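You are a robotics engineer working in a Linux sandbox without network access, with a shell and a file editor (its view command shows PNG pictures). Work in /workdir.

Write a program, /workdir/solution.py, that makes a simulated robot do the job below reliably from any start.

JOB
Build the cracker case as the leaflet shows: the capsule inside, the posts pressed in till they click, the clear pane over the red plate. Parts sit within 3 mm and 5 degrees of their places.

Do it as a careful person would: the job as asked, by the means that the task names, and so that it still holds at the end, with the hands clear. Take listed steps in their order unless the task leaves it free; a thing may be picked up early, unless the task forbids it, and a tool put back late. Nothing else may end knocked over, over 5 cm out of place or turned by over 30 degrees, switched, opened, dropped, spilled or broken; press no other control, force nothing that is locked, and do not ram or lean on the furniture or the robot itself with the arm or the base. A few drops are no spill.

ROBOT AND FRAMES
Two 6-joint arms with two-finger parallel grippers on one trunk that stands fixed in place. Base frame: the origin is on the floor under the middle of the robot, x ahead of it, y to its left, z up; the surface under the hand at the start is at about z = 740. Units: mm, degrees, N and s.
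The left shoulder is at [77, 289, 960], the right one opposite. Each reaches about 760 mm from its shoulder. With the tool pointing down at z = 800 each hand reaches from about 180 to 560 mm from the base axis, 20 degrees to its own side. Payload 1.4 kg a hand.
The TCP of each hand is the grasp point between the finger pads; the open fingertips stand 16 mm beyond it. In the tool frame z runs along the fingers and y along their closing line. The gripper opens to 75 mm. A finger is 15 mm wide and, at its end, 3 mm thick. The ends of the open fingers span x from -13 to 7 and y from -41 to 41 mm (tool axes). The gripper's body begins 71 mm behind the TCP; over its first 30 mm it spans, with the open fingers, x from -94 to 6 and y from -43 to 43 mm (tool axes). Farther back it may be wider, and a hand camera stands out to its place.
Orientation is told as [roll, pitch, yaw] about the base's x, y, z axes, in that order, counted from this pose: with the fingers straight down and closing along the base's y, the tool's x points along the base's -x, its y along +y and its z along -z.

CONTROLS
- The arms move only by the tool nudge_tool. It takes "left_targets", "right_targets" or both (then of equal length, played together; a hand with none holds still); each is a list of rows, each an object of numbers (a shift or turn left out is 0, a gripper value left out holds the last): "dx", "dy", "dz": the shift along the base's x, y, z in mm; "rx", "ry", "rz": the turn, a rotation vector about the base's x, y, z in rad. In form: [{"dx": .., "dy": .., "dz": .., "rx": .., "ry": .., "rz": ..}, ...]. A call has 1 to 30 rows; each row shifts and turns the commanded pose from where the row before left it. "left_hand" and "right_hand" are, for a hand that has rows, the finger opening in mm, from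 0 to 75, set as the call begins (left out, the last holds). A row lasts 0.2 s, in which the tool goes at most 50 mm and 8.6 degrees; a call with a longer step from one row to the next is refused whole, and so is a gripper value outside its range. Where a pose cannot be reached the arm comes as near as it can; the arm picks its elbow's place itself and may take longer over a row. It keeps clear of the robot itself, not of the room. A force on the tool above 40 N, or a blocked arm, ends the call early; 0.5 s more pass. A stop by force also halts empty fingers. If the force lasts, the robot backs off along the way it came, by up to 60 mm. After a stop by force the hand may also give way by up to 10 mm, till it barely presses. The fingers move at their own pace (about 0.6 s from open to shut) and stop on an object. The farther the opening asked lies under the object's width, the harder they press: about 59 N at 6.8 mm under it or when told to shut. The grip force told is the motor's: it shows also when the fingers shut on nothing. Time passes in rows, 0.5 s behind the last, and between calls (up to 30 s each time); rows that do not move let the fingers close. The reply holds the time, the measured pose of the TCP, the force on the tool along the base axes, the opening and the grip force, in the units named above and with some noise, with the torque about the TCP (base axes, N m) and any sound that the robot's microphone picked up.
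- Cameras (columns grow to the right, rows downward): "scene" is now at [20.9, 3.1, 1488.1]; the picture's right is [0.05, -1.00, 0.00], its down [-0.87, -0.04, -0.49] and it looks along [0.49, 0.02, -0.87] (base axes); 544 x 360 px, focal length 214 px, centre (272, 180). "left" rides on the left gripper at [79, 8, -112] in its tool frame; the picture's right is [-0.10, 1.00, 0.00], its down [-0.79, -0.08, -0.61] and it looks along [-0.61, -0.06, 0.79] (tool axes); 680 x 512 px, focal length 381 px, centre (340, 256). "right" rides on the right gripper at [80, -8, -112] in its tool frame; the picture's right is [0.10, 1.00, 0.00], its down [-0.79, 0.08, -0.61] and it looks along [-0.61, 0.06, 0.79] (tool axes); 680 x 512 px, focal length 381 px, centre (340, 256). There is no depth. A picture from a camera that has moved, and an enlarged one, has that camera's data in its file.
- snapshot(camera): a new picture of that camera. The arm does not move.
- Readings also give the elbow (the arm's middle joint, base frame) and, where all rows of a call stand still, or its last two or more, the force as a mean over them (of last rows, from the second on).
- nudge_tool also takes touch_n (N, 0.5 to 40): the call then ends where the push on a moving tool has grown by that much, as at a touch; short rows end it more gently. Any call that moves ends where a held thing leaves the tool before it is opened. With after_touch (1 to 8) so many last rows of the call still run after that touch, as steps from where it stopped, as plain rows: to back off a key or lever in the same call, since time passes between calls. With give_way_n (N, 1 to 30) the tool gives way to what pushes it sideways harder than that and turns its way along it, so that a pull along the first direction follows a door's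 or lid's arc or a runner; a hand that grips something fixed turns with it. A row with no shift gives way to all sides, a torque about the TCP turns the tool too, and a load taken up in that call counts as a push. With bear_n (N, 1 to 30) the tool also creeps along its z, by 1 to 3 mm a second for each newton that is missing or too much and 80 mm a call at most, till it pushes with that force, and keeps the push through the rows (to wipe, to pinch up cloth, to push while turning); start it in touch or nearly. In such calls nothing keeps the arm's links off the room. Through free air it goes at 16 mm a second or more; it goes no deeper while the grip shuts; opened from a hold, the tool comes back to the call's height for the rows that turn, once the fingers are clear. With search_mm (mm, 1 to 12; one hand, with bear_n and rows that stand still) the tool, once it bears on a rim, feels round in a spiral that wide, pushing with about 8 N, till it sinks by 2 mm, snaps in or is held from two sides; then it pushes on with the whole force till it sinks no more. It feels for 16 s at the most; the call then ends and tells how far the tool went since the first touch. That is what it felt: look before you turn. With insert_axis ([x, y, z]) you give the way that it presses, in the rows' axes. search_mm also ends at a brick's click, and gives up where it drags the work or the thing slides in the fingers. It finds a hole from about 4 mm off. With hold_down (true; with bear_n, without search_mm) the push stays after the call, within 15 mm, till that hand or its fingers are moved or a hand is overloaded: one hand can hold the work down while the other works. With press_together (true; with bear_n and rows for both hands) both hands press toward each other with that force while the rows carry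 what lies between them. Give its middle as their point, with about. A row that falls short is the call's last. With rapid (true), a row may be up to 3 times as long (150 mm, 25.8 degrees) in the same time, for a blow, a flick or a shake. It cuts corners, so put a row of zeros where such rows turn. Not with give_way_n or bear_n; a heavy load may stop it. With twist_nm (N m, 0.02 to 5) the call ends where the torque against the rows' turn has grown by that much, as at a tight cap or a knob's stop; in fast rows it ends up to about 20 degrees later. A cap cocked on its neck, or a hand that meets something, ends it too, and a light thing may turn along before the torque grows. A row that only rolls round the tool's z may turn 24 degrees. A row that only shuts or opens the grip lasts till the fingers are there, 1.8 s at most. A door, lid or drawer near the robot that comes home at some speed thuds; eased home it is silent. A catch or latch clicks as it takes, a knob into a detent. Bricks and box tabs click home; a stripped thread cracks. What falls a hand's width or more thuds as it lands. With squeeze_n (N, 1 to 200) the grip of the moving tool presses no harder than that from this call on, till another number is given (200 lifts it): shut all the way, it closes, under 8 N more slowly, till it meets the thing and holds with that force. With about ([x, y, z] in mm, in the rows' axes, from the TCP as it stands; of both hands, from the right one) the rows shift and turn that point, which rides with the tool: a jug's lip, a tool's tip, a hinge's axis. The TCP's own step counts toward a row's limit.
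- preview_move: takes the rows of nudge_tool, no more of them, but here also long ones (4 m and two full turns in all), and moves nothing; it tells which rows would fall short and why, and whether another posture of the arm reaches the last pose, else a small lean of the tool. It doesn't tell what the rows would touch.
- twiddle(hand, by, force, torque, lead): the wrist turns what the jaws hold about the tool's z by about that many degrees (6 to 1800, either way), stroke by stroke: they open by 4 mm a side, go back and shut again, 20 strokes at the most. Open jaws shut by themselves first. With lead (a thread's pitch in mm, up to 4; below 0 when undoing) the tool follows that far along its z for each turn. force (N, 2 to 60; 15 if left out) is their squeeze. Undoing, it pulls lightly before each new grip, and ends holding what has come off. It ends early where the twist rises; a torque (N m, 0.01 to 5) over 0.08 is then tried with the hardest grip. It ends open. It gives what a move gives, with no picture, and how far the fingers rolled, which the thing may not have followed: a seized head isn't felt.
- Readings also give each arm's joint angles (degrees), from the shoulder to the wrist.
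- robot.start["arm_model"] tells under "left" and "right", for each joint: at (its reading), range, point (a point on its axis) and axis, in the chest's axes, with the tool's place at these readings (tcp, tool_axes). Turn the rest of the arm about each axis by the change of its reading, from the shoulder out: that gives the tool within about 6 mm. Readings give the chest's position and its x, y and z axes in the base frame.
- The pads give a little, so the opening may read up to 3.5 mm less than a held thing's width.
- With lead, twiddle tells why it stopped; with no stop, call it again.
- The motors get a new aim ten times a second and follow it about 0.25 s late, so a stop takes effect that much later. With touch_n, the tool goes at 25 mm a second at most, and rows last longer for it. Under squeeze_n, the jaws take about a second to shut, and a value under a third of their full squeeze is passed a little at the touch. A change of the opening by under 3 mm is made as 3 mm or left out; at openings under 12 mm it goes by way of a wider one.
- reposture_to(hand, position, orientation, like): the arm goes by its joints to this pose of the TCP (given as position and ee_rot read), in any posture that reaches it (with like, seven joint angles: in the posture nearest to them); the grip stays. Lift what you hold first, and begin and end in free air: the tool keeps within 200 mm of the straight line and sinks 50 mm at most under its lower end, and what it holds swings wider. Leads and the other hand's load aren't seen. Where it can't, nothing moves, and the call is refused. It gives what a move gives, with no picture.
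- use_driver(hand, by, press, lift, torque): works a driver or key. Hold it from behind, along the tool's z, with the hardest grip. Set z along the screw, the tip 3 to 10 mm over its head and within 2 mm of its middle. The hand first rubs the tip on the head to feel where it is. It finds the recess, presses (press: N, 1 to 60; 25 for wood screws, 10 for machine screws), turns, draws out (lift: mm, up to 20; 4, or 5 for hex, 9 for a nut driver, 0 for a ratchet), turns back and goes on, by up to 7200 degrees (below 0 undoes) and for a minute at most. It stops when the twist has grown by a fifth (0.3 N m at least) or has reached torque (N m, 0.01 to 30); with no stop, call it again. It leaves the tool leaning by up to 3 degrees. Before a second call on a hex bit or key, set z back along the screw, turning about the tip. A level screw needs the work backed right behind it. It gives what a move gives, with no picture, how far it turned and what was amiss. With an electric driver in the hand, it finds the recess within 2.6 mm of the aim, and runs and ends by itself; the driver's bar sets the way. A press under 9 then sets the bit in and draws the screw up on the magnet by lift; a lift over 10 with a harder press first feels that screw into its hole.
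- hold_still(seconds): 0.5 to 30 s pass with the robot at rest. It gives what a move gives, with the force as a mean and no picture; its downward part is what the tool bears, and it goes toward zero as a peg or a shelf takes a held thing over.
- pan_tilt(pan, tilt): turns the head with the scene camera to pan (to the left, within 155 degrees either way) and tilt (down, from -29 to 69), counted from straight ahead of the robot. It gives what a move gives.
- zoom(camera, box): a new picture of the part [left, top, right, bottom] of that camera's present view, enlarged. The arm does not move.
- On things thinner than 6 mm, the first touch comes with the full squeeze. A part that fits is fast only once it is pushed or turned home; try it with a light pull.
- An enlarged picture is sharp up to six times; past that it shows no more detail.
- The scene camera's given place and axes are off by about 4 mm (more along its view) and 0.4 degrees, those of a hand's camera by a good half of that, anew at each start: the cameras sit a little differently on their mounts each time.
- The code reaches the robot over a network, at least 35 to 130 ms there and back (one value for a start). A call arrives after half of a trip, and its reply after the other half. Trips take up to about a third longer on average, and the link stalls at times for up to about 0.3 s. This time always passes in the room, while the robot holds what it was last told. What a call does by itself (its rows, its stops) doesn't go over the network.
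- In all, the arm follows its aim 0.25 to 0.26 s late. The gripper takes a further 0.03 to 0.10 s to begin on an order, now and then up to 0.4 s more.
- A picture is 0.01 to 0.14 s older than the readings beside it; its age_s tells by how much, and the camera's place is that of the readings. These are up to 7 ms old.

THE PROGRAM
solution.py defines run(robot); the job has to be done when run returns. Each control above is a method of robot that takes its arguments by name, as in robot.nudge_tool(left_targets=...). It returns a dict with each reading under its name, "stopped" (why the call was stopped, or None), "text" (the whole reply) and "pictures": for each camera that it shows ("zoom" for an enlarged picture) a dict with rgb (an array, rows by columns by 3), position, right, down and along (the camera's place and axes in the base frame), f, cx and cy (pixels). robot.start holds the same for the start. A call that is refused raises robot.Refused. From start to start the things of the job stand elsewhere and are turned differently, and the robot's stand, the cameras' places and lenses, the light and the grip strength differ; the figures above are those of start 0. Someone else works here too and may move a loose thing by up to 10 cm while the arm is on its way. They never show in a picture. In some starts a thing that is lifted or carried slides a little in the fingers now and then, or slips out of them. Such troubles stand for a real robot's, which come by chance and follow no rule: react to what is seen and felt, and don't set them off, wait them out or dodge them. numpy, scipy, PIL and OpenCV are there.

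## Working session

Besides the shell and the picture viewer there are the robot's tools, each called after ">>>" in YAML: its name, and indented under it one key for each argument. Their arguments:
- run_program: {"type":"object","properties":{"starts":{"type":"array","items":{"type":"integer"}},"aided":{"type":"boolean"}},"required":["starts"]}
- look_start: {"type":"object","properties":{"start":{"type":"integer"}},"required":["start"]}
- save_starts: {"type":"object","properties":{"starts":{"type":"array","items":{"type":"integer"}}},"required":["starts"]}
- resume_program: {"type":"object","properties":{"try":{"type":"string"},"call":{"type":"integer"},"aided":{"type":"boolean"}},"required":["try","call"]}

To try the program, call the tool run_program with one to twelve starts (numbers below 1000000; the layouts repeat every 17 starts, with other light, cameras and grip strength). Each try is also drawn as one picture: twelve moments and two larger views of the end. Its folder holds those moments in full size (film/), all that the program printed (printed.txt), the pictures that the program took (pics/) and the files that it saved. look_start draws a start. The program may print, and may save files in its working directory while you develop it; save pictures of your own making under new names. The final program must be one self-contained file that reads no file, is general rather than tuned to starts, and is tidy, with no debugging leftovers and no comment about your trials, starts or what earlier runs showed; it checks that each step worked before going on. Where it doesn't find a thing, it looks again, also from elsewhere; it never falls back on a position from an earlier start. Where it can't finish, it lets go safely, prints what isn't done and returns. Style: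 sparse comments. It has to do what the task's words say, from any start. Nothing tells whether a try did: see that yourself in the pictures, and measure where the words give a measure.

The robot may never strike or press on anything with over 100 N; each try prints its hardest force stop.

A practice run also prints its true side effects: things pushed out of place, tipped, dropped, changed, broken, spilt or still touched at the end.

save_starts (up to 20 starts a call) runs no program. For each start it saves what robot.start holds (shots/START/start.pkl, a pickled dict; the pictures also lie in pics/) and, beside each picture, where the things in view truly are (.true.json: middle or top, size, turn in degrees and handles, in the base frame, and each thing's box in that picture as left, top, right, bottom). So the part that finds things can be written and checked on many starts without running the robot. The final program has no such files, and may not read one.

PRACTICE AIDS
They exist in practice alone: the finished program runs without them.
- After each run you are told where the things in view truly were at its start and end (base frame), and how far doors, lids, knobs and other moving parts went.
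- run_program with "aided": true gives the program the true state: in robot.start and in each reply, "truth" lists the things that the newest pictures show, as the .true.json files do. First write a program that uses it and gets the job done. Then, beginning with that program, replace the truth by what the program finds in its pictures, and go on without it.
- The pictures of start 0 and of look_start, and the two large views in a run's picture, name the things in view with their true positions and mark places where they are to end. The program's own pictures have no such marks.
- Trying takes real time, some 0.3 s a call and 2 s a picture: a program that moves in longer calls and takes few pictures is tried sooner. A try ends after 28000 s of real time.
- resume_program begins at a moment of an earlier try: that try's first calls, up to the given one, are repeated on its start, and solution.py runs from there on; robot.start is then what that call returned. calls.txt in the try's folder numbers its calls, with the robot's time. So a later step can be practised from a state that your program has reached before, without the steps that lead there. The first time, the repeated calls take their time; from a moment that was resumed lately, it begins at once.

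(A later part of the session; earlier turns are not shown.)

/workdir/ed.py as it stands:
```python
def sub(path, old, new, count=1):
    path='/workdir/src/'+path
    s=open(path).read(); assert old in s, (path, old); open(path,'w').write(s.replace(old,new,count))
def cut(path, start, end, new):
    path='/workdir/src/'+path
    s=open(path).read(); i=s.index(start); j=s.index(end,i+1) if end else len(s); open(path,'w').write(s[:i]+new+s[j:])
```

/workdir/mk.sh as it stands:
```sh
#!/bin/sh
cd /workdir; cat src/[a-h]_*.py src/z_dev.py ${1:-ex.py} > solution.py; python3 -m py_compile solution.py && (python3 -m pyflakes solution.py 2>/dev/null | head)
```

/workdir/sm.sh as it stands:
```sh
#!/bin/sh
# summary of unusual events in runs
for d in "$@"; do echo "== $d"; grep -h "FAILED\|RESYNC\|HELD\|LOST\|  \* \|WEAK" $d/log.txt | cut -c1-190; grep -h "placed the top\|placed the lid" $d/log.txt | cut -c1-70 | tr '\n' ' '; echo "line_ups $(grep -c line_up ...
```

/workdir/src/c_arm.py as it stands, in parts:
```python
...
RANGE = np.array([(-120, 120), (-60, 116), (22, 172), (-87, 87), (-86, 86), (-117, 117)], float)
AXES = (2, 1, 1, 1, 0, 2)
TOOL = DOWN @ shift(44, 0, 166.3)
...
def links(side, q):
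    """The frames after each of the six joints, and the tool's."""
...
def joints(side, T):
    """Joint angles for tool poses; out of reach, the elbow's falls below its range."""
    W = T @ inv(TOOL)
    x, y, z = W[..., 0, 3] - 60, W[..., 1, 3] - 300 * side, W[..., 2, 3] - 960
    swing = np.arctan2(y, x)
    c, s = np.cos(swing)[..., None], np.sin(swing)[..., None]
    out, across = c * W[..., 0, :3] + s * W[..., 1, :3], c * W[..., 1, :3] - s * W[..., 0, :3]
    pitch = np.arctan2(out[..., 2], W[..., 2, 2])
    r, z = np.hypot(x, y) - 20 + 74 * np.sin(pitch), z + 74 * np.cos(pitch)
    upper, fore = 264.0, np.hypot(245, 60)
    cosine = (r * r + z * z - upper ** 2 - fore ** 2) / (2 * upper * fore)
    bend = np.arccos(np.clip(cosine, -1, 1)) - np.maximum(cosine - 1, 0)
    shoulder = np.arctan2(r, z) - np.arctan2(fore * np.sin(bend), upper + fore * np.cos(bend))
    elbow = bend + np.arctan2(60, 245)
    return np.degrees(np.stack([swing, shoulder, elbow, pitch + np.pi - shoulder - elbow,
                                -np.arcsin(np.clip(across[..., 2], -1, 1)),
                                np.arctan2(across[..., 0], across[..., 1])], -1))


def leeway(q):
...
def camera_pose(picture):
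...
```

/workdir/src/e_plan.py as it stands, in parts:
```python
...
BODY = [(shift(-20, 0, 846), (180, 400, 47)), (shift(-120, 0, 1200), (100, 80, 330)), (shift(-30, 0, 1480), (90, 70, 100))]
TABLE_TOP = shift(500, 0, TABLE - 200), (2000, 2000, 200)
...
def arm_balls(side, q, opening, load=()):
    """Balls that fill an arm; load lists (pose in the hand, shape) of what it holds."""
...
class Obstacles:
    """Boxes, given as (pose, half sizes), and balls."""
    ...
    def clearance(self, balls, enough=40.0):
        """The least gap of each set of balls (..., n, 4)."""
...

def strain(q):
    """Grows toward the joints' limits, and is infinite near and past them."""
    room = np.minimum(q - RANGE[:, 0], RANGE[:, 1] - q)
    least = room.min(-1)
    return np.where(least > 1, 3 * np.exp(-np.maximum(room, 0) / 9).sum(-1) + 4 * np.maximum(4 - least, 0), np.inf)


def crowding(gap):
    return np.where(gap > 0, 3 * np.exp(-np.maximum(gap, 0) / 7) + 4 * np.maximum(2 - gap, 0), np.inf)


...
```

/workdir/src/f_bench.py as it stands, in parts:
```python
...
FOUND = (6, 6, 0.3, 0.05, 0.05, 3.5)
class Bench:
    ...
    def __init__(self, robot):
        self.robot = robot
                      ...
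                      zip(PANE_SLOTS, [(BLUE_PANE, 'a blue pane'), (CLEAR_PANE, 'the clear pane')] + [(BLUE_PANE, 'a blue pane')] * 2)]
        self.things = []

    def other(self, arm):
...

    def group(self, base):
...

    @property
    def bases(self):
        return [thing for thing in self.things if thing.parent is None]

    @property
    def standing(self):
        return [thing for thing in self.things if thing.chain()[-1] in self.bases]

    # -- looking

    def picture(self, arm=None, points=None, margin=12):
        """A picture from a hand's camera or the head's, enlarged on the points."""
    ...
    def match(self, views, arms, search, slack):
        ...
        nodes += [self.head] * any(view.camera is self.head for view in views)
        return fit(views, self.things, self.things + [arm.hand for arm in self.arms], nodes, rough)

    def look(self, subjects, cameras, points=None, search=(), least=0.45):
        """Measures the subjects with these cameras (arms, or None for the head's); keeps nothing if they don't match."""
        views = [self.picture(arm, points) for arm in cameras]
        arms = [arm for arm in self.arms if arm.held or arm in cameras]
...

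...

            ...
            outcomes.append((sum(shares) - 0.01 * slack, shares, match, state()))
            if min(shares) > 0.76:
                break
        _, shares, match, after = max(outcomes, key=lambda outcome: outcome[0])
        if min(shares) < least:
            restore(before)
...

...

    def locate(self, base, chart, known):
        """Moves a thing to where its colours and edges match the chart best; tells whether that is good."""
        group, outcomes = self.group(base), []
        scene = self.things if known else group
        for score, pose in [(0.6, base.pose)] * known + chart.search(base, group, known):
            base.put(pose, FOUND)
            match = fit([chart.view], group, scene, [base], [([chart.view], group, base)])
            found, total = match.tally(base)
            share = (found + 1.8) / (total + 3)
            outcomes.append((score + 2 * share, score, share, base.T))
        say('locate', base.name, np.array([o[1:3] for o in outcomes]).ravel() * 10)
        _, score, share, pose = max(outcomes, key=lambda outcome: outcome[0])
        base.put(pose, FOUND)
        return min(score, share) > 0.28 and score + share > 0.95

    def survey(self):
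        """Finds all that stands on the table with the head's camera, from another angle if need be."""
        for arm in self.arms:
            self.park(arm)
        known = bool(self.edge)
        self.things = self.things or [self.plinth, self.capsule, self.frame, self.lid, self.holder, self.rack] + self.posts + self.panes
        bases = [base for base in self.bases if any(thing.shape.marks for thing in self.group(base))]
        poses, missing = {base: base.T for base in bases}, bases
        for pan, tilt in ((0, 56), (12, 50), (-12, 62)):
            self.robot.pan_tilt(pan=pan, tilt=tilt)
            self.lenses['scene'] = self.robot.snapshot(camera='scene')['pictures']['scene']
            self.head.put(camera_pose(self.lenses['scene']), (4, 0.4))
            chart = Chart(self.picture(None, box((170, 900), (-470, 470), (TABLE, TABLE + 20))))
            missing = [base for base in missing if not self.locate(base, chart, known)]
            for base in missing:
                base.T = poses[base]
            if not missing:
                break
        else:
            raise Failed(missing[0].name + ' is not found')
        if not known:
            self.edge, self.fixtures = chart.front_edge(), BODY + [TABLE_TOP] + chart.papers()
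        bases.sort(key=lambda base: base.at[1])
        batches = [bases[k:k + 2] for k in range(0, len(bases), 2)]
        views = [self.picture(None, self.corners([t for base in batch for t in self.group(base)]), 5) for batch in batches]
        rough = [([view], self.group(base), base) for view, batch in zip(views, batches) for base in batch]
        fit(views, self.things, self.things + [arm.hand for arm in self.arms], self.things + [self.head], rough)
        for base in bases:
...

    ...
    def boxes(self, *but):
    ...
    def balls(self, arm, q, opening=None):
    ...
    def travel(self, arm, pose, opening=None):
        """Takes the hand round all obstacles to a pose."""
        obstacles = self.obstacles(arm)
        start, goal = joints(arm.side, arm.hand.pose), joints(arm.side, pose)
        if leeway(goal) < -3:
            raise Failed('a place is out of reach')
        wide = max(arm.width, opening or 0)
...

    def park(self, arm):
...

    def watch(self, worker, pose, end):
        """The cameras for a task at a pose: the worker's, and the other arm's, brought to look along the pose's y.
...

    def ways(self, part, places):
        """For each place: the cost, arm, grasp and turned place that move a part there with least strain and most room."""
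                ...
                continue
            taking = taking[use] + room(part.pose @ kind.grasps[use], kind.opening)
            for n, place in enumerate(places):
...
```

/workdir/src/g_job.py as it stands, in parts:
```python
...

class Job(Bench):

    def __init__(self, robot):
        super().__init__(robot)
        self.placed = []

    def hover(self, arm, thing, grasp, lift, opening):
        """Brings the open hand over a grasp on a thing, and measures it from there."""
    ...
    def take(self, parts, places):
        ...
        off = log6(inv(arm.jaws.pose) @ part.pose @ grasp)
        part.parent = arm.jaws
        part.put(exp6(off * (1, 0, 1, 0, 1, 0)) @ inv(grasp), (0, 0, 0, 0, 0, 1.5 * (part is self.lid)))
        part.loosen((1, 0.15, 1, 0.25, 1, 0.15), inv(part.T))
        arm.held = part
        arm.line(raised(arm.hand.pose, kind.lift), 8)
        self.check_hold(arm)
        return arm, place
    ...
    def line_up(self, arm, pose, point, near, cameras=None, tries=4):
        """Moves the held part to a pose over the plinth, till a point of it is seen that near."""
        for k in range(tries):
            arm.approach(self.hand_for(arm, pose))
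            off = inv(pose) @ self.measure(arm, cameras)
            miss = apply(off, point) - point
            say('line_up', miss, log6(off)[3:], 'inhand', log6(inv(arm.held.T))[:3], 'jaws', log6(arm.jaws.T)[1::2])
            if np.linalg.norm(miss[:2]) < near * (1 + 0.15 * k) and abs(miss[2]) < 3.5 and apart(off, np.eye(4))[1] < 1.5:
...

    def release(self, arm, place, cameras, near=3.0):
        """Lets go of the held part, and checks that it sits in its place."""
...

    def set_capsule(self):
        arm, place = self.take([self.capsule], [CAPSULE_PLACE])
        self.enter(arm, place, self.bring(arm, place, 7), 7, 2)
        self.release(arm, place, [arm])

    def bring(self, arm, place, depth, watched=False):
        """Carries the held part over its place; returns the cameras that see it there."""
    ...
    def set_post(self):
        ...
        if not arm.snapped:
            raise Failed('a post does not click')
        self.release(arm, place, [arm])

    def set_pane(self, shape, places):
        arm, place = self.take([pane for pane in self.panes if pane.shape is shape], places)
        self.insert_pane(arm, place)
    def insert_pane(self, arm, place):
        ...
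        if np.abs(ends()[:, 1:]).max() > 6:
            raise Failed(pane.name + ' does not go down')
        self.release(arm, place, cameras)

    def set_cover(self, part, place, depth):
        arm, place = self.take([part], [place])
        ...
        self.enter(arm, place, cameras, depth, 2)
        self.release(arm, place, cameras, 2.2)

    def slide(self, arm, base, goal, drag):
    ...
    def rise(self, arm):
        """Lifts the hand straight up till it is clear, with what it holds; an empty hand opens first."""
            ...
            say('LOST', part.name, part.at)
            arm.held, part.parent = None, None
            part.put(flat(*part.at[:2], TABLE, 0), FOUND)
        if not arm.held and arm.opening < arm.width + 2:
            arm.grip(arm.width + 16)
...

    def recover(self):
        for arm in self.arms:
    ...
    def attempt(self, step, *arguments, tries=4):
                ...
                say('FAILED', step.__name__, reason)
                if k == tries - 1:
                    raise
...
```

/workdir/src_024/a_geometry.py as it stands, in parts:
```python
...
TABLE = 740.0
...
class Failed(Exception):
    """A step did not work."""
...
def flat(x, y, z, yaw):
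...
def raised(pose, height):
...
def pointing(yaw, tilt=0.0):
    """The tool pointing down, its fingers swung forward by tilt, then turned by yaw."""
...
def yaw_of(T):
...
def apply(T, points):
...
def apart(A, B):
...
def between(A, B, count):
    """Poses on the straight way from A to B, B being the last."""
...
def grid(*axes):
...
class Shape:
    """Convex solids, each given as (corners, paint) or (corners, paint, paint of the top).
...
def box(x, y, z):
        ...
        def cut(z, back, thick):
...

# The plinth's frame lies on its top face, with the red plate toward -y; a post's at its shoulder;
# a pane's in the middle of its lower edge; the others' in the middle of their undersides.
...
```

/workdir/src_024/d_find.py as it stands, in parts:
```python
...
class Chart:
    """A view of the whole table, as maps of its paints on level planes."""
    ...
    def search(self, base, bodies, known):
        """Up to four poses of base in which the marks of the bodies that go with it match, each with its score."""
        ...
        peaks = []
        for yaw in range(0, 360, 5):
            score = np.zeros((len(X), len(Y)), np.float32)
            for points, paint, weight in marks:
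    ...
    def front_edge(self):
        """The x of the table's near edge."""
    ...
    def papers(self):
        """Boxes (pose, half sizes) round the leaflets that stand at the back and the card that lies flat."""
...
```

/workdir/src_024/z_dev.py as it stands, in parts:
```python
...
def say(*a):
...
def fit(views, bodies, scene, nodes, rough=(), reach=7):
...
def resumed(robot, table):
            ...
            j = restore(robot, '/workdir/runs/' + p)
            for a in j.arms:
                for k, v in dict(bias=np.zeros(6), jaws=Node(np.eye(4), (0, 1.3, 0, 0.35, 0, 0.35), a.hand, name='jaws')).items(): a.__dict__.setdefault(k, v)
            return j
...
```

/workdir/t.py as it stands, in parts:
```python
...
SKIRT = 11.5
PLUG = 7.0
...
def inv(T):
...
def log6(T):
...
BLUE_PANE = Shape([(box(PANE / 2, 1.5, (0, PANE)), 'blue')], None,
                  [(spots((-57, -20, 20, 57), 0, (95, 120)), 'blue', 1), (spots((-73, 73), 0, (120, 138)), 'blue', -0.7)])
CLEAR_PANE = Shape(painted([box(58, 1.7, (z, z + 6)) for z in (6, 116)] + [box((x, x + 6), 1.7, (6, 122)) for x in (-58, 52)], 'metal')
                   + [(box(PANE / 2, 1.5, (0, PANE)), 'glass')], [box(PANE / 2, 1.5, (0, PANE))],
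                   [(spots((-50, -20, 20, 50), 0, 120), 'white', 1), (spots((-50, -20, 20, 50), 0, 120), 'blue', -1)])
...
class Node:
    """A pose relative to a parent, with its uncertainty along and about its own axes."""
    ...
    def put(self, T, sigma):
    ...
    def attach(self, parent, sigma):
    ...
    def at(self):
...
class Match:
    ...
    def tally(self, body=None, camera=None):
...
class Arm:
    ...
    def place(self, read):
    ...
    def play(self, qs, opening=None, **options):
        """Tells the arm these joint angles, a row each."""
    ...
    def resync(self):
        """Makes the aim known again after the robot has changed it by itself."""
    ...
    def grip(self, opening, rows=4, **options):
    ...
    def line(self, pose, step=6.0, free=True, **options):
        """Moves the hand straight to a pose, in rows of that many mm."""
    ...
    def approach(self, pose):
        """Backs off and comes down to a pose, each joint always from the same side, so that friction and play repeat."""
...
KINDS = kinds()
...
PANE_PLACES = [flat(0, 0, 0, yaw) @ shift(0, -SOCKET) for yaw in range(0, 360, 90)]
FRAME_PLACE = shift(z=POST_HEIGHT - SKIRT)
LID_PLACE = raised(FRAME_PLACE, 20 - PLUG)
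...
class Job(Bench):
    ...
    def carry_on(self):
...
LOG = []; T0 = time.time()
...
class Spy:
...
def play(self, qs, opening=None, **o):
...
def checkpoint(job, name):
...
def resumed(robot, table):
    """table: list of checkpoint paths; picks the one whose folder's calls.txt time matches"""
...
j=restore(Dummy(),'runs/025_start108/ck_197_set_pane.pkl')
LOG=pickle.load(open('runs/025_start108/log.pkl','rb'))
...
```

```bash
cd /workdir; python3 - <<'E'
from ed import *
# kinematics: nearest reachable pose
cut('c_arm.py',"    bend = np.arccos(np.clip(cosine","    return np.degrees(np.stack","""    wanted = np.arccos(np.clip(cosine, -1, 1)) - np.maximum(cosine - 1, 0)
    bend, kink = np.maximum(wanted, np.radians(RANGE[2, 0] - STRAIGHT)), np.radians(STRAIGHT)
    shoulder = np.arctan2(r, z) - np.arctan2(fore * np.sin(bend), upper + fore * np.cos(bend))
""")
sub('c_arm.py',"[swing, shoulder, elbow, pitch + np.pi - shoulder - elbow,","[swing, shoulder, wanted + kink, pitch + np.pi - shoulder - bend - kink,")
sub('c_arm.py',"AXES = (2,","STRAIGHT = 13.76  # the elbow's angle at which the arm is longest\nAXES = (2,")
cut('e_plan.py',"def strain(q):","def crowding",'''def strain(q):
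    """Grows toward the joints' limits, and is infinite at them. A stretched elbow's room counts in mm of reach."""
    room = np.minimum(q - RANGE[:, 0], RANGE[:, 1] - q)
    room[..., 2] = np.minimum(room[..., 2], (q[..., 2] - STRAIGHT) ** 2 / 51 - 5)
    least = room.min(-1)
    return np.where(least > 1, 3 * np.exp(-np.maximum(room, 0) / 9).sum(-1) + 4 * np.maximum(4 - least, 0), np.inf)


''')
sub('f_bench.py',"""        start, goal = joints(arm.side, arm.hand.pose), joints(arm.side, pose)
        if leeway(goal) < -3:
""","""        start, goal = np.clip(joints(arm.side, np.array([arm.hand.pose, pose])), *RANGE.T)
        if apart(links(arm.side, goal)[6], pose)[0] > 10:
""")
# arms as occluders
sub('a_geometry.py',"# The plinth's frame lies","""UPPER_ARM = Shape([(box(45, 45, (0, 300)), 'robot')])
FOREARM = Shape([(box((-30, 280), 45, (15, 105)), 'robot')])

# The plinth's frame lies""")
sub('c_arm.py',"""    @property
    def told(self):""","""    @property
    def limbs(self):
        frames = links(self.side, joints(self.side, self.hand.pose))
        return [self.hand, Node(frames[1], shape=UPPER_ARM), Node(frames[2], shape=FOREARM)]

    @property
    def told(self):""")
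sub('f_bench.py',"self.things + [arm.hand for arm in self.arms], nodes, rough)","self.scene, nodes, rough)")
sub('f_bench.py',"self.things + [arm.hand for arm in self.arms], self.things + [self.head], rough)","self.scene, self.things + [self.head], rough)")
sub('f_bench.py',"""    # -- looking
""","""    @property
    def scene(self):
        return self.things + [limb for arm in self.arms for limb in arm.limbs]

    def whim(self, count):
        \"\"\"Chance costs, so that a step that has failed is tried in another way.\"\"\"
        return np.random.default_rng(self.mishaps).random(count) * min(self.mishaps, 2)

    # -- looking
""")
sub('f_bench.py',"        self.things = []\n","        self.things, self.lost, self.mishaps = [], [], 0\n")
sub('f_bench.py',"taking = taking[use] + room(","taking = taking[use] + self.whim(len(use)) + room(")
cut('f_bench.py',"    def watch(self","    def ways(",'''    def overlook(self, arm, target, slant, square_to=(0, 0, 0), busy=()):
        """Aims a hand's camera at a target, at about that slant from straight down; tells whether it can.

        It looks square to a direction if it can, and keeps clear of the balls busy, or else of the other arm.
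        """
        other, sight = self.other(arm), np.array([-0.31, 0, 0.95])
        yaw, tilt, roll, distance = grid(range(0, 360, 15), slant - 18 + np.arange(-24, 25, 12), range(-75, 76, 25), (230, 280, 340, 420))
        tools = pointing(yaw, tilt)
        tools[:, :3, :3] = tools[:, :3, :3] @ Rotation.from_rotvec(roll[:, None] * sight, degrees=True).as_matrix()
        sights = apply(tools, [sight])[:, 0]
        tools[:, :3, 3] = target - sights * distance[:, None] - apply(tools, [arm.camera.T[:3, 3]])[:, 0]
        q = joints(arm.side, tools)
        cost = (strain(q) + 3 * (sights @ square_to) ** 2 + ((tilt + 18 - slant) / 22) ** 2 + (roll / 70) ** 2
                + np.abs(distance - 420 + 3 * slant) / 200 + np.abs(q - arm.q).max(1) / 150 + self.whim(len(q)))
        use = np.argsort(cost)[:400]
        blocker = arm_balls(other.side, joints(other.side, other.hand.pose), 0)
        room = Obstacles(self.fixtures + self.boxes(), busy if len(busy) else blocker).clearance(self.balls(arm, q[use]), 70.0)
        lines = target - sights[use, None] * distance[use, None, None] * np.linspace(0.35, 1, 6)[:, None]
        hidden = -Obstacles([], blocker).clearance(np.concatenate([lines, 0 * lines[..., :1]], -1), 0.0)
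        cost = cost[use] + crowding(room - 22) + np.minimum(hidden / 10, 4)
        k = use[cost.argmin()]
        say('overlook', cost.min(), yaw[k], tilt[k], roll[k], distance[k], room[cost.argmin()], hidden[cost.argmin()])
        if np.isfinite(cost.min()):
            self.travel(arm, tools[k])
        return np.isfinite(cost.min())

    def watch(self, worker, pose, end):
        """The cameras for a task at a pose: the worker's, and the other arm's, brought to look along the pose's y.

        That arm keeps clear of the worker's way to the pose end; if it can't, the head's camera stands in.
        """
        way = np.array([worker.hand.pose, *between(worker.hand.pose, end, 3)])
        busy = self.balls(worker, joints(worker.side, way)).reshape(-1, 4)
        arm = self.other(worker)
        return [worker, arm if self.overlook(arm, pose[:3, 3], 60, pose[:3, 0], busy) else None]

''')
# survey
cut('f_bench.py',"    def locate(self","        bases.sort(",'''    def locate(self, base, chart, known):
        """Moves a thing to where its colours and edges match the chart best, if they match well."""
        group, before, outcomes = self.group(base), base.T, []
        heights = [base.at[2]]
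        if base in self.lost:
            heights = [TABLE, self.plinth.at[2]] + [self.frame.at[2] + 20] * (self.frame.parent is self.plinth)
        for z in heights:
            base.T = raised(before, z - before[2, 3])
            for score, pose in chart.search(base, group, known):
                base.put(pose, FOUND)
                match = fit([chart.view], group, self.scene if known else group, [base], [([chart.view], group, base)])
                found, total = match.tally(base)
                share = (found + 1.8) / (total + 3)
                outcomes.append((score + 2 * share, score, share, base.T))
        say('locate', base.name, np.array([o[1:3] for o in outcomes]).ravel() * 10)
        _, score, share, pose = max(outcomes, key=lambda outcome: outcome[0])
        good = min(score, share) > 0.28 and score + share > 0.95 + 0.3 * (base in self.lost)
        base.put(pose if good else before, FOUND)
        return good

    def charts(self, missing):
        """Charts of the table: from the head at three angles, then from each hand."""
        for pan, tilt in ((0, 56), (12, 50), (-12, 62)):
            self.robot.pan_tilt(pan=pan, tilt=tilt)
            self.lenses['scene'] = self.robot.snapshot(camera='scene')['pictures']['scene']
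            self.head.put(camera_pose(self.lenses['scene']), (4, 0.4))
            yield Chart(self.picture(None, box((170, 900), (-470, 470), (TABLE, TABLE + 20))))
        for arm in sorted(self.arms, key=lambda arm: -arm.side * missing[0].at[1]):
            if self.overlook(arm, missing[0].at if self.edge else np.array([450, 200 * arm.side, TABLE]), 20):
                chart = Chart(self.picture(arm))
                self.park(arm)
                yield chart

    def survey(self):
        """Finds all that stands on the table, from more than one place if need be."""
        for arm in self.arms:
            self.park(arm)
        known, first = bool(self.edge), None
        self.things = self.things or [self.plinth, self.capsule, self.frame, self.lid, self.holder, self.rack] + self.posts + self.panes
        bases = [base for base in self.bases if any(thing.shape.marks for thing in self.group(base))]
        missing = list(bases)
        for chart in self.charts(missing):
            first = first or chart
            missing[:] = [base for base in missing if not self.locate(base, chart, known)]
            if not missing:
                break
        else:
            raise Failed(missing[0].name + ' is not found')
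        self.lost = []
        if not known:
            self.edge, self.fixtures = first.front_edge(), BODY + [TABLE_TOP] + first.papers()
''')
sub('d_find.py',"""        for yaw in range(0, 360, 5):
""","""        for yaw in yaw_of(base.pose) + np.arange(0, 360, 5):
""")
sub('g_job.py',"""            arm.held, part.parent = None, None
            part.put(flat(*part.at[:2], TABLE, 0), FOUND)
""","""            below = flat(*part.at[:2], TABLE, yaw_of(part.pose))
            arm.held, part.parent = None, None
            part.put(below, FOUND)
            self.lost.append(part)
""")
sub('g_job.py',"""        for k in range(tries):
            try:
                if k:
                    self.recover()
""","""        for self.mishaps in range(tries):
            try:
                if self.mishaps:
                    self.recover()
""")
sub('g_job.py',"if k == tries - 1:","if self.mishaps == tries - 1:")
sub('z_dev.py',"            for a in j.arms:\n                for k, v","            j.__dict__.setdefault('lost', []); j.__dict__.setdefault('mishaps', 0)\n            for a in j.arms:\n                for k, v")
E
grep -h "locate" runs/02[45]_*/log.txt | grep -v "^\[[0-9]\]" | awk '{$1="";print}' | cut -c1-60 | sort | awk '{k=$3; if (n[k]++<7) print}'
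```

```text
 locate the capsule [6. 5.8 9.4 5.8 9. 5.8 9. 5.8 8.5 5.8]
 locate the capsule [8.5 2.2 8.5 2.2 8.5 2.2 8.5 2.2]
 locate the capsule [8.8 2.2 8.8 2.2 8.8 2.2 8.8 2.2]
 locate the capsule [8.9 2.2 8.9 2.2 8.9 2.2 8.9 2.2]
 locate the capsule [9.1 2.2 9.1 2.2 9.1 2.2 9.1 2.2]
 locate the lid [ 6. 6. 0. 0.8 0. 1. -0. 0.8 -0.2 1.4]
 locate the lid [ 6. 6. 0. 1. 0. 0.8 -0. 0.8 -0.1 1.2]
 locate the lid [ 6. 6. 0. 1. 0. 1. -0. 0.8 -0.1 1.4]
 locate the lid [6. 3.2 9.5 9. 8.5 9.4 8.5 9.4 7.5 9.4]
 locate the lid [6. 9.4 9.6 9.4 8.6 9.5 8.6 9.4 7.6 9.5]
 locate the lid [6. 9.4 9.6 9.5 8.7 9.5 8.6 9.5 7.7 9.4]
 locate the lid [6. 9.5 9.2 9.3 8.2 9.5 8.2 9.5 7.2 9.5]
 locate the pane holder [6. 7.7 9.5 7.8 9.3 7.6 8.5 3.5 8.4 
 locate the pane holder [6. 8.1 9.1 8. 7.6 5. ]
 locate the pane holder [6. 8.6 7.9 8.5 6.1 5.5 5.8 4. ]
 locate the pane holder [6. 8.7 7.6 8.7 6. 5.6 5.7 4.1]
 locate the plinth [6. 7.4 6.8 7.4 4.4 5.8]
 locate the plinth [6. 7.5 5.6 7.5 3.7 6.6 3.7 6.1]
 locate the plinth [6. 7.6 6.1 7.8 3.9 6.4 3.8 6. ]
 locate the plinth [6. 7.7 5.6 7.7 3.5 6.8 3.4 6.9]
 locate the plinth [6. 7.9 6.2 7.9]
 locate the plinth [6. 8. 6.2 8. 3.9 6. 3.9 6.6]
 locate the plinth [6. 8.2 7.7 8.2 6.4 7.5 6.3 7.9 5.8 8.2]
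 locate the post holder [6. 7.2 9.3 7.2 7.4 7.3 7.1 5.9]
 locate the post holder [6. 7.4 9.1 7.5 7.3 7.5 7.2 5.9]
 locate the top frame [6. 6.9 8.9 6.6 8. 6.7 7.9 6.9 7. 7.1]
 locate the top frame [6. 6.9 8.9 7.1 8. 7.1 7.9 7.2 7. 7.4]
 locate the top frame [6. 7. 8.9 7. 8. 7.2 7.9 6.7 7. 7.2]
 locate the top frame [6. 7. 8.9 7. 8. 7.5 7.9 6.9 7. 6.7]
 locate the top frame [6. 7.1 9.5 7.1 8.5 7.4 8.5 7.5 7.5 7.
 locate the top frame [6. 7.2 8.9 7. 8. 7. 7.9 7.1 7. 7. ]
 locate the top frame [6. 7.3 9.3 7.3 8.3 7.1 8.3 7. 7.3 6.9
```

```bash
cd /workdir; python3 - <<'E'
from ed import *
sub('f_bench.py',"for score, pose in chart.search(base, group, known):","for score, pose in chart.search(base, group, known) + [(0.55, before)] * (known and base not in self.lost):")
sub('f_bench.py',"share = (found + 1.8) / (total + 3)","share = (found + 1.8 * (pose is not before)) / (total + 3)")
E
ls runs/025_start83/ck* runs/025_start108/ck* | tr '\n' ' '; cat > ex.py <<'E'

def run(robot):
    robot = Spy(robot)
    j = resumed(robot, ['025_start83/ck_282_set_cover.pkl', '025_start108/ck_161_set_pane.pkl'])
    try:
        j.carry_on()
    except Failed as e:
        print('not done:', e, 'stage', j.stage)
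    pickle.dump(LOG, open('log.pkl', 'wb'))
E
./mk.sh ex.py
```

```text
runs/025_start108/ck_10_survey.pkl runs/025_start108/ck_113_set_post.pkl runs/025_start108/ck_127_draw_rack.pkl runs/025_start108/ck_161_set_pane.pkl runs/025_start108/ck_197_set_pane.pkl runs/025_start108/ck_234_set_pane.pkl runs/025_start108/ck_26_set_capsule.pkl runs/025_start108/ck_44_place_plinth.pkl runs/025_start108/ck_62_set_post.pkl runs/025_start108/ck_77_set_post.pkl runs/025_start108/ck_95_set_post.pkl runs/025_start83/ck_102_set_post.pkl runs/025_start83/ck_10_survey.pkl runs/025_start83/ck_121_draw_rack.pkl runs/025_start83/ck_121_set_post.pkl runs/025_start83/ck_154_set_pane.pkl runs/025_start83/ck_189_set_pane.pkl runs/025_start83/ck_221_set_pane.pkl runs/025_start83/ck_257_set_pane.pkl runs/025_start83/ck_282_set_cover.pkl runs/025_start83/ck_29_set_capsule.pkl runs/025_start83/ck_46_place_plinth.pkl runs/025_start83/ck_65_set_post.pkl runs/025_start83/ck_80_set_post.pkl 
```

>>> resume_program:
  try: "025_start83"
  call: 282

```text
start 83: the program ran to its end; ended at 576 s after 50 calls; force stops 0; side effects: none; picture: runs/026_start83/film.png
truly, at the start (base frame, mm): case plinth middle [479.0, -37.0, 755.0], turned 64.0 degrees; blue pane middle [525.0, -277.0, 814.0], turned -106.0 degrees; blue pane middle [395.0, -240.0, 814.0], turned -106.0 degrees; blue pane middle [482.0, -265.0, 814.0], turned -106.0 degrees; clear pane middle [438.0, -253.0, 814.0], turned -106.0 degrees; drying capsule middle [271.0, 34.0, 756.0], turned 46.0 degrees; top frame middle [353.0, 202.0, 750.0], turned -9.0 degrees; case lid middle [533.0, 175.0, 758.0], turned -172.0 degrees; slotted post middle [285.0, -197.0, 820.0], turned -98.0 degrees; slotted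 post middle [277.0, -249.0, 820.0], turned -98.0 degrees; slotted post middle [270.0, -300.0, 820.0], turned -98.0 degrees; slotted post middle [263.0, -352.0, 820.0], turned -98.0 degrees; post holder middle [274.0, -275.0, 751.0], turned -98.0 degrees; pane holder middle [460.0, -259.0, 757.0], turned -106.0 degrees; white cracker box lid flap middle [395.0, -474.0, 741.0], turned to 0.0 degrees (shut 90.0, open 0.0); white cracker box left lid wing middle [285.0, -567.0, 741.0], turned to 0.0 degrees (shut 90.0, open 0.0)
truly, at the end (base frame, mm): case plinth middle [293.0, -39.0, 755.0], turned 90.0 degrees; blue pane middle [223.0, -40.0, 828.0], turned -90.0 degrees; blue pane middle [293.0, -109.0, 828.0], turned -180.0 degrees; clear pane middle [363.0, -38.0, 828.0], turned -90.0 degrees; drying capsule middle [292.0, -39.0, 780.0], turned 74.0 degrees; top frame middle [292.0, -40.0, 892.0], turned 0.0 degrees; case lid middle [292.0, -39.0, 914.0], turned -180.0 degrees; slotted post middle [223.0, -109.0, 822.0], turned -90.0 degrees; slotted post middle [363.0, -109.0, 822.0], turned -180.0 degrees; slotted post middle [222.0, 31.0, 822.0], turned 90.0 degrees; white cracker box left lid wing middle [285.0, -567.0, 741.0], turned to 0.0 degrees (shut 90.0, open 0.0); post holder middle [273.0, -275.0, 751.0], turned -98.0 degrees; white cracker box lid flap middle [395.0, -474.0, 741.0], turned to 0.0 degrees (shut 90.0, open 0.0); white cracker box lid middle [395.0, -570.0, 741.0], turned to 0.0 degrees (shut 90.0, open 0.0); white cracker box left back ear middle [275.0, -671.0, 741.0], turned to 0.0 degrees (shut 90.0, open 0.0); white cracker box back wall middle [395.0, -671.0, 741.0], turned to -0.0 degrees (shut 90.0, open 0.0)
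truly, parts that move: white cracker box lid flap turns from 90 (shut) to 0 (open) degrees: 0 at the start, 0 to 0 on the way, 0 at the end; white cracker box left lid wing turns from 90 (shut) to 0 (open) degrees: 0 at the start, 0 to 0 on the way, 0 at the end; white cracker box lid turns from 90 (shut) to 0 (open) degrees: 0 at the start, 0 to 0 on the way, 0 at the end; white cracker box right lid wing turns from 90 (shut) to 0 (open) degrees: 0 at the start, 0 to 0 on the way, 0 at the end; white cracker box left back ear turns from 90 (shut) to 0 (open) degrees: 0 at the start, 0 to 0 on the way, 0 at the end; white cracker box back wall turns from 90 (shut) to 0 (open) degrees: -0 at the start, -0 to -0 on the way, -0 at the end
```

>>> resume_program:
  try: "025_start108"
  call: 161

```text
start 108: the program ran to its end; ended at 546 s after 172 calls; force stops 0; side effects: none; picture: runs/027_start108/film.png
truly, at the start (base frame, mm): case plinth middle [435.0, 135.0, 755.0], turned 177.0 degrees; blue pane middle [580.0, -180.0, 814.0], turned -101.0 degrees; blue pane middle [448.0, -153.0, 814.0], turned -101.0 degrees; blue pane middle [536.0, -171.0, 814.0], turned -101.0 degrees; clear pane middle [492.0, -162.0, 814.0], turned -101.0 degrees; drying capsule middle [553.0, -36.0, 756.0], turned -91.0 degrees; top frame middle [382.0, 351.0, 750.0], turned -96.0 degrees; case lid middle [559.0, 411.0, 758.0], turned 174.0 degrees; slotted post middle [325.0, -7.0, 820.0], turned -82.0 degrees; slotted post middle [332.0, -58.0, 820.0], turned -82.0 degrees; slotted post middle [339.0, -110.0, 820.0], turned -82.0 degrees; slotted post middle [346.0, -161.0, 820.0], turned -82.0 degrees; white cracker box left lid wing middle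 [335.0, -417.0, 741.0], turned to 0.0 degrees (shut 90.0, open 0.0); white cracker box left back ear middle [325.0, -521.0, 741.0], turned to 0.0 degrees (shut 90.0, open 0.0); white cracker box lid middle [445.0, -420.0, 741.0], turned to 0.0 degrees (shut 90.0, open 0.0); white cracker box back wall middle [445.0, -521.0, 741.0], turned to -0.0 degrees (shut 90.0, open 0.0)
truly, at the end (base frame, mm): case plinth middle [344.0, 141.0, 755.0], turned -164.0 degrees; blue pane middle [277.0, 121.0, 828.0], turned -74.0 degrees; top frame middle [345.0, 141.0, 892.0], turned -74.0 degrees; case lid middle [346.0, 141.0, 914.0], turned 106.0 degrees; slotted post middle [258.0, 188.0, 822.0], turned -73.0 degrees; slotted post middle [297.0, 54.0, 822.0], turned -74.0 degrees; white cracker box left back ear middle [325.0, -521.0, 741.0], turned to 0.0 degrees (shut 90.0, open 0.0); white cracker box left lid wing middle [335.0, -417.0, 741.0], turned to 0.0 degrees (shut 90.0, open 0.0); white cracker box left side middle [325.0, -627.0, 741.0], turned to 0.0 degrees (shut 90.0, open 0.0); white cracker box lid middle [445.0, -420.0, 741.0], turned to 0.0 degrees (shut 90.0, open 0.0); white cracker box back wall middle [445.0, -521.0, 741.0], turned to -0.0 degrees (shut 90.0, open 0.0); white cracker box lid flap middle [445.0, -324.0, 741.0], turned to 0.0 degrees (shut 90.0, open 0.0); white cracker box left front ear middle [325.0, -734.0, 741.0], turned to -0.0 degrees (shut 90.0, open 0.0); white cracker box middle [445.0, -627.0, 741.0], turned 0.0 degrees
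truly, parts that move: white cracker box left lid wing turns from 90 (shut) to 0 (open) degrees: 0 at the start, 0 to 0 on the way, 0 at the end; white cracker box left back ear turns from 90 (shut) to 0 (open) degrees: 0 at the start, 0 to 0 on the way, 0 at the end; white cracker box lid turns from 90 (shut) to 0 (open) degrees: 0 at the start, 0 to 0 on the way, 0 at the end; white cracker box back wall turns from 90 (shut) to 0 (open) degrees: -0 at the start, -0 to -0 on the way, -0 at the end; white cracker box left side turns from 90 (shut) to 0 (open) degrees: 0 at the start, 0 to 0 on the way, 0 at the end; white cracker box lid flap turns from 90 (shut) to 0 (open) degrees: 0 at the start, 0 to 0 on the way, 0 at the end; white cracker box right lid wing turns from 90 (shut) to 0 (open) degrees: 0 at the start, 0 to 0 on the way, 0 at the end; white cracker box left front ear turns from 90 (shut) to 0 (open) degrees: -0 at the start, -0 to -0 on the way, -0 at the end
```

```bash
cd /workdir; ./sm.sh runs/026_* runs/027_* | cut -c1-170; grep -h "overlook\|take\|locate" runs/026_*/log.txt runs/027_*/log.txt | sed -E 's/([0-9]\.[0-9])[0-9]+/\1/g' | cut -c1-140; grep -A12 "the clear pane" runs/027_start108/log.txt | grep "fit" | tail -8 | cut -c1-150
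```

```text
== runs/026_start83
[293]   * nudge_tool stopped in row 6 (left hand): the held thing left the tool; the commanded pose is now the measured one []
[294] FAILED set_cover the left arm was stopped: stopped in row 6 (left hand): the held thing left the tool; the commanded pose is now the measured one
[295] LOST the lid [489.5 138.4 880.6]
[330] placed the lid [-0.   0.7  1.2  0.   0.1 -0.2] line_ups 3 entered 1 ends 0 press 0
== runs/027_start108
[240] RESYNC left [  0.9   0.7   6.3   0.7 -12.   -7.8] [-0.1 -0.  -0.3  0.  -0.1 -0.1]
[302] placed the top frame [-0.5 -0.5 -0.1  0.1  0.1  0. ] [331] placed the lid [-1.1 -0.5  0.8  0.   0.1 -0.1] line_ups 12 entered 2 ends 15 press 0
[282] take the lid left tilt 16 [ 0.  0. 32.] place [  0.    0.  131.5  -0.   -0.  -90. ]
[302] locate the plinth [7.7 8.1 6.4 7.5 6.3 7.9 5.8 8.2 5.5 8. ]
[302] locate the lid [8.8 9.3 7.8 9.5 7.8 8.9 6.8 9.4 7.5 7.5 6.6 7.1 6.5 7.4 5.6 7.  4.2 4.6 4.2 4.2 4.1 4.3 3.2 4.3]
[303] take the lid left tilt 16 [ 0.  0. 32.] place [  0.    0.  131.5  -0.   -0.  -90. ]
[312] overlook 1.9 60.0 42.0 0.0 340.0 53.5 -0.0
[161] take a blue pane right tilt 40 [  0.   0. 115.] place [70. -0.  0.  0.  0. 90.]
[169] overlook 3.9 345.0 54.0 0.0 280.0 33.4 -0.0
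[194] take a blue pane left tilt 48 [  0.   0. 115.] place [-70.   0.   0.   0.   0.  90.]
[205] overlook 1.5 30.0 42.0 0.0 340.0 58.2 -0.0
[229] take the clear pane right tilt 56 [  0.   0. 115.] place [  0. -70.   0.   0.   0.   0.]
[239] overlook 6.1 330.0 54.0 -75.0 280.0 29.3 -0.0
[270] take the top frame left tilt 10 [ -0. -68.  23.] place [  0.    0.  118.5   0.    0.    0. ]
[281] overlook 1.3 105.0 42.0 -25.0 340.0 49.8 -0.0
[302] take the lid left tilt 16 [ 0.  0. 32.] place [  0.    0.  131.5   0.    0.    0. ]
[313] overlook 1.3 60.0 42.0 0.0 340.0 59.5 -0.0
[246] fit 91 0.4s  plin:0.79/0.79 post:0.25/0.24 pane:0.74/0.66 <lear pane 1.1mm 0.3d>
[246] fit 92 0.4s  plin:0.80/0.79 post:0.25/0.24 pane:0.75/0.66 <lear pane 2.0mm 0.4d> <ight hand 1.5mm 0.3d>
[274] fit 103 0.2s  fram:0.95/0.93 <top frame 1.1mm 0.4d> <left hand 5.6mm 1.7d>
[276] fit 104 0.1s  fram:0.91/0.92
[284] fit 105 0.6s  plin:0.68/0.59 <he plinth 1.7mm 0.0d> fram:0.84/0.84 <left hand 1.0mm 0.5d> <ight hand 1.7mm 0.5d>
[284] fit 106 0.6s  plin:0.67/0.58 <he plinth 1.7mm 0.0d> fram:0.84/0.84 <left hand 1.1mm 0.5d> <ight hand 1.8mm 0.5d>
[287] fit 107 0.6s  plin:0.66/0.52 fram:0.90/0.86 post:0.35/0.19 <left hand 1.7mm 0.2d>
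[287] fit 108 0.6s  plin:0.66/0.52 fram:0.90/0.86 post:0.35/0.19 <left hand 1.7mm 0.3d>
```

```bash
cd /workdir; python3 - <<'E'
from ed import *
sub('f_bench.py',"""        heights = [base.at[2]]
        if base in self.lost:
            heights = [TABLE, self.plinth.at[2]] + [self.frame.at[2] + 20] * (self.frame.parent is self.plinth)
""","""        heights = {before[2, 3]}
        if base in self.lost:
            heights |= {TABLE, self.plinth.at[2], self.frame.at[2] + 20 if self.frame.parent else TABLE}
""")
cut('g_job.py',"    def release(self","    def set_capsule",'''    def release(self, arm, place):
        """Lets go of the held part in its place."""
        part, kind = arm.held, KINDS[arm.held.shape]
        arm.play([arm.q + arm.bias] * 2)
        arm.held, part.parent = None, self.plinth
        part.put(place, kind.play)
        arm.grip(kind.width + 14, 3)
        arm.line(raised(arm.hand.pose, kind.lift), 8)

    def confirm(self, part, place, cameras, near=3.0):
        """Checks that a part sits in its place."""
        try:
            self.look([part, self.plinth], cameras)
        except Failed:
            if part not in self.panes:
                self.lose(part, part.at[2])
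            raise
        say('placed', part.name, log6(inv(place) @ part.T))
        if np.greater(apart(place, part.T), (near, 4)).any():
            raise Failed(part.name + ' does not sit in its place')
        self.placed.append(part)

    def lose(self, part, z):
        pose = flat(*part.at[:2], z, yaw_of(part.pose))
        part.parent = None
        part.put(pose, FOUND)
        self.lost.append(part)

''')
sub('g_job.py',"""7), 7, 2)
        self.release(arm, place, [arm])
""","""7), 7, 2)
        self.release(arm, place)
        self.confirm(self.capsule, place, [arm])
""")
sub('g_job.py',"""            raise Failed('a post does not click')
        self.release(arm, place, [arm])
""","""            raise Failed('a post does not click')
        self.placed.append(arm.held)
        self.release(arm, place)
        self.look([], [arm])
""")
sub('g_job.py',"""go down')
        self.release(arm, place, cameras)
""","""go down')
        self.release(arm, place)
        self.confirm(pane, place, cameras)
""")
sub('g_job.py',"""        self.release(arm, place, cameras, 2.2)
""","""        self.release(arm, place)
        self.confirm(part, place, cameras, 2.2)
""")
sub('f_bench.py',"if min(shares) > 0.76:","if min(shares, default=1) > 0.76:")
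sub('f_bench.py',"if min(shares) < least:","if min(shares, default=1) < 0.45:")
sub('f_bench.py',"def look(self, subjects, cameras, points=None, search=(), least=0.45):","def look(self, subjects, cameras, search=()):")
sub('f_bench.py',"views = [self.picture(arm, points) for arm in cameras]","views = [self.picture(arm) for arm in cameras]")
sub('g_job.py',"""        part.parent = arm.jaws
""","""        lift = kind.entry + 12 if part.parent is self.plinth else kind.lift
        part.parent = arm.jaws
""")
sub('g_job.py',"""        arm.held = part
        arm.line(raised(arm.hand.pose, kind.lift), 8)
""","""        arm.held, self.taken_at = part, arm.hand.pose
        arm.line(raised(arm.hand.pose, max(lift, kind.lift)), 8)
""")
sub('g_job.py',"        self.placed = []\n","        self.placed, self.taken_at = [], None\n")
sub('g_job.py',"""            below = flat(*part.at[:2], TABLE, yaw_of(part.pose))
            arm.held, part.parent = None, None
            part.put(below, FOUND)
            self.lost.append(part)
""","""            arm.held = None
            self.lose(part, TABLE)
""")
cut('g_job.py',"    def recover(self):",None,'''    def put_back(self, arm):
        """Returns the held part to where it was taken from."""
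        kind = KINDS[arm.held.shape]
        self.travel(arm, raised(self.taken_at, kind.lift))
        arm.approach(raised(self.taken_at, kind.lift - 10))
        arm.line(self.taken_at, 4, free=False)
        arm.held.attach(None, FOUND)
        arm.held = None
        arm.grip(kind.opening)
        arm.line(raised(arm.hand.pose, kind.lift), 8)

    def withdraw(self):
        """Lets go safely and takes the hands clear."""
        for arm in sorted(self.arms, key=lambda arm: arm.held is not None):
            for _ in range(2):
                try:
                    arm.resync()
                    self.rise(arm)
                    if arm.held:
                        self.put_back(arm)
                    self.park(arm)
                    break
                except self.troubles as reason:
                    print('While withdrawing:', reason)

    def attempt(self, step, *arguments):
        """Does a step; after a mishap it frees the hands, looks at the whole table again and tries anew."""
        count = len(self.placed)
        for self.mishaps in range(TRIES):
            try:
                for arm in self.arms * bool(self.mishaps):
                    arm.resync()
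                    self.rise(arm)
                if self.mishaps or not self.edge:
                    self.survey()
                if len(self.placed) == count:
                    step(*arguments)
                return True
            except self.troubles as reason:
                say('FAILED', step.__name__, reason)
                print('Mishap:', reason)
        return False

    def build(self):
        """Goes through the leaflet's steps; returns those that aren't done."""
        steps = [('the capsule', self.set_capsule), (None, self.place_plinth)]
        steps += [('a post', self.set_post)] * 4 + [(None, self.draw_rack)]
        steps += [('a blue pane', self.set_pane, BLUE_PANE, PANE_PLACES[1:])] * 3
        steps += [('the clear pane', self.set_pane, CLEAR_PANE, PANE_PLACES[:1]),
                  ('the top frame', self.set_cover, self.frame, FRAME_PLACE, SKIRT),
                  ('the lid', self.set_cover, self.lid, LID_PLACE, PLUG)]
        for arm in self.arms:
            arm.resync()
        del steps[:self.__dict__.setdefault('stage', 0)]  # DEV
        while steps and (self.attempt(*steps[0][1:]) or not steps[0][0]):
            self.stage += 1; checkpoint(self, steps[0][1].__name__)  # DEV
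            steps.pop(0)
        return [name for name, *_ in steps if name]


def run(robot):
    job = Job(robot)
    missing = job.build()
    job.withdraw()
    print('Not done: ' + ', '.join(missing) if missing else 'The cracker case is built.')
''')
sub('g_job.py',"""class Job(Bench):

""","""TRIES = 5


class Job(Bench):
    \"\"\"The steps of the job.\"\"\"

""")
sub('g_job.py',"""    def hover(self""","""    @property
    def troubles(self):
        return Failed, self.robot.Refused, np.linalg.LinAlgError

    def hover(self""")
E
cat > full.py <<'E'

_run = run
def run(robot):
    _run(Spy(robot))
    pickle.dump(LOG, open('log.pkl', 'wb'))
E
cat > ex.py <<'E'

def run(robot):
    robot = Spy(robot)
    j = resumed(robot, ['025_start83/ck_282_set_cover.pkl'])
    print(j.build()); j.withdraw()
    pickle.dump(LOG, open('log.pkl', 'wb'))
E
./mk.sh full.py
```

```text
(no output)
```

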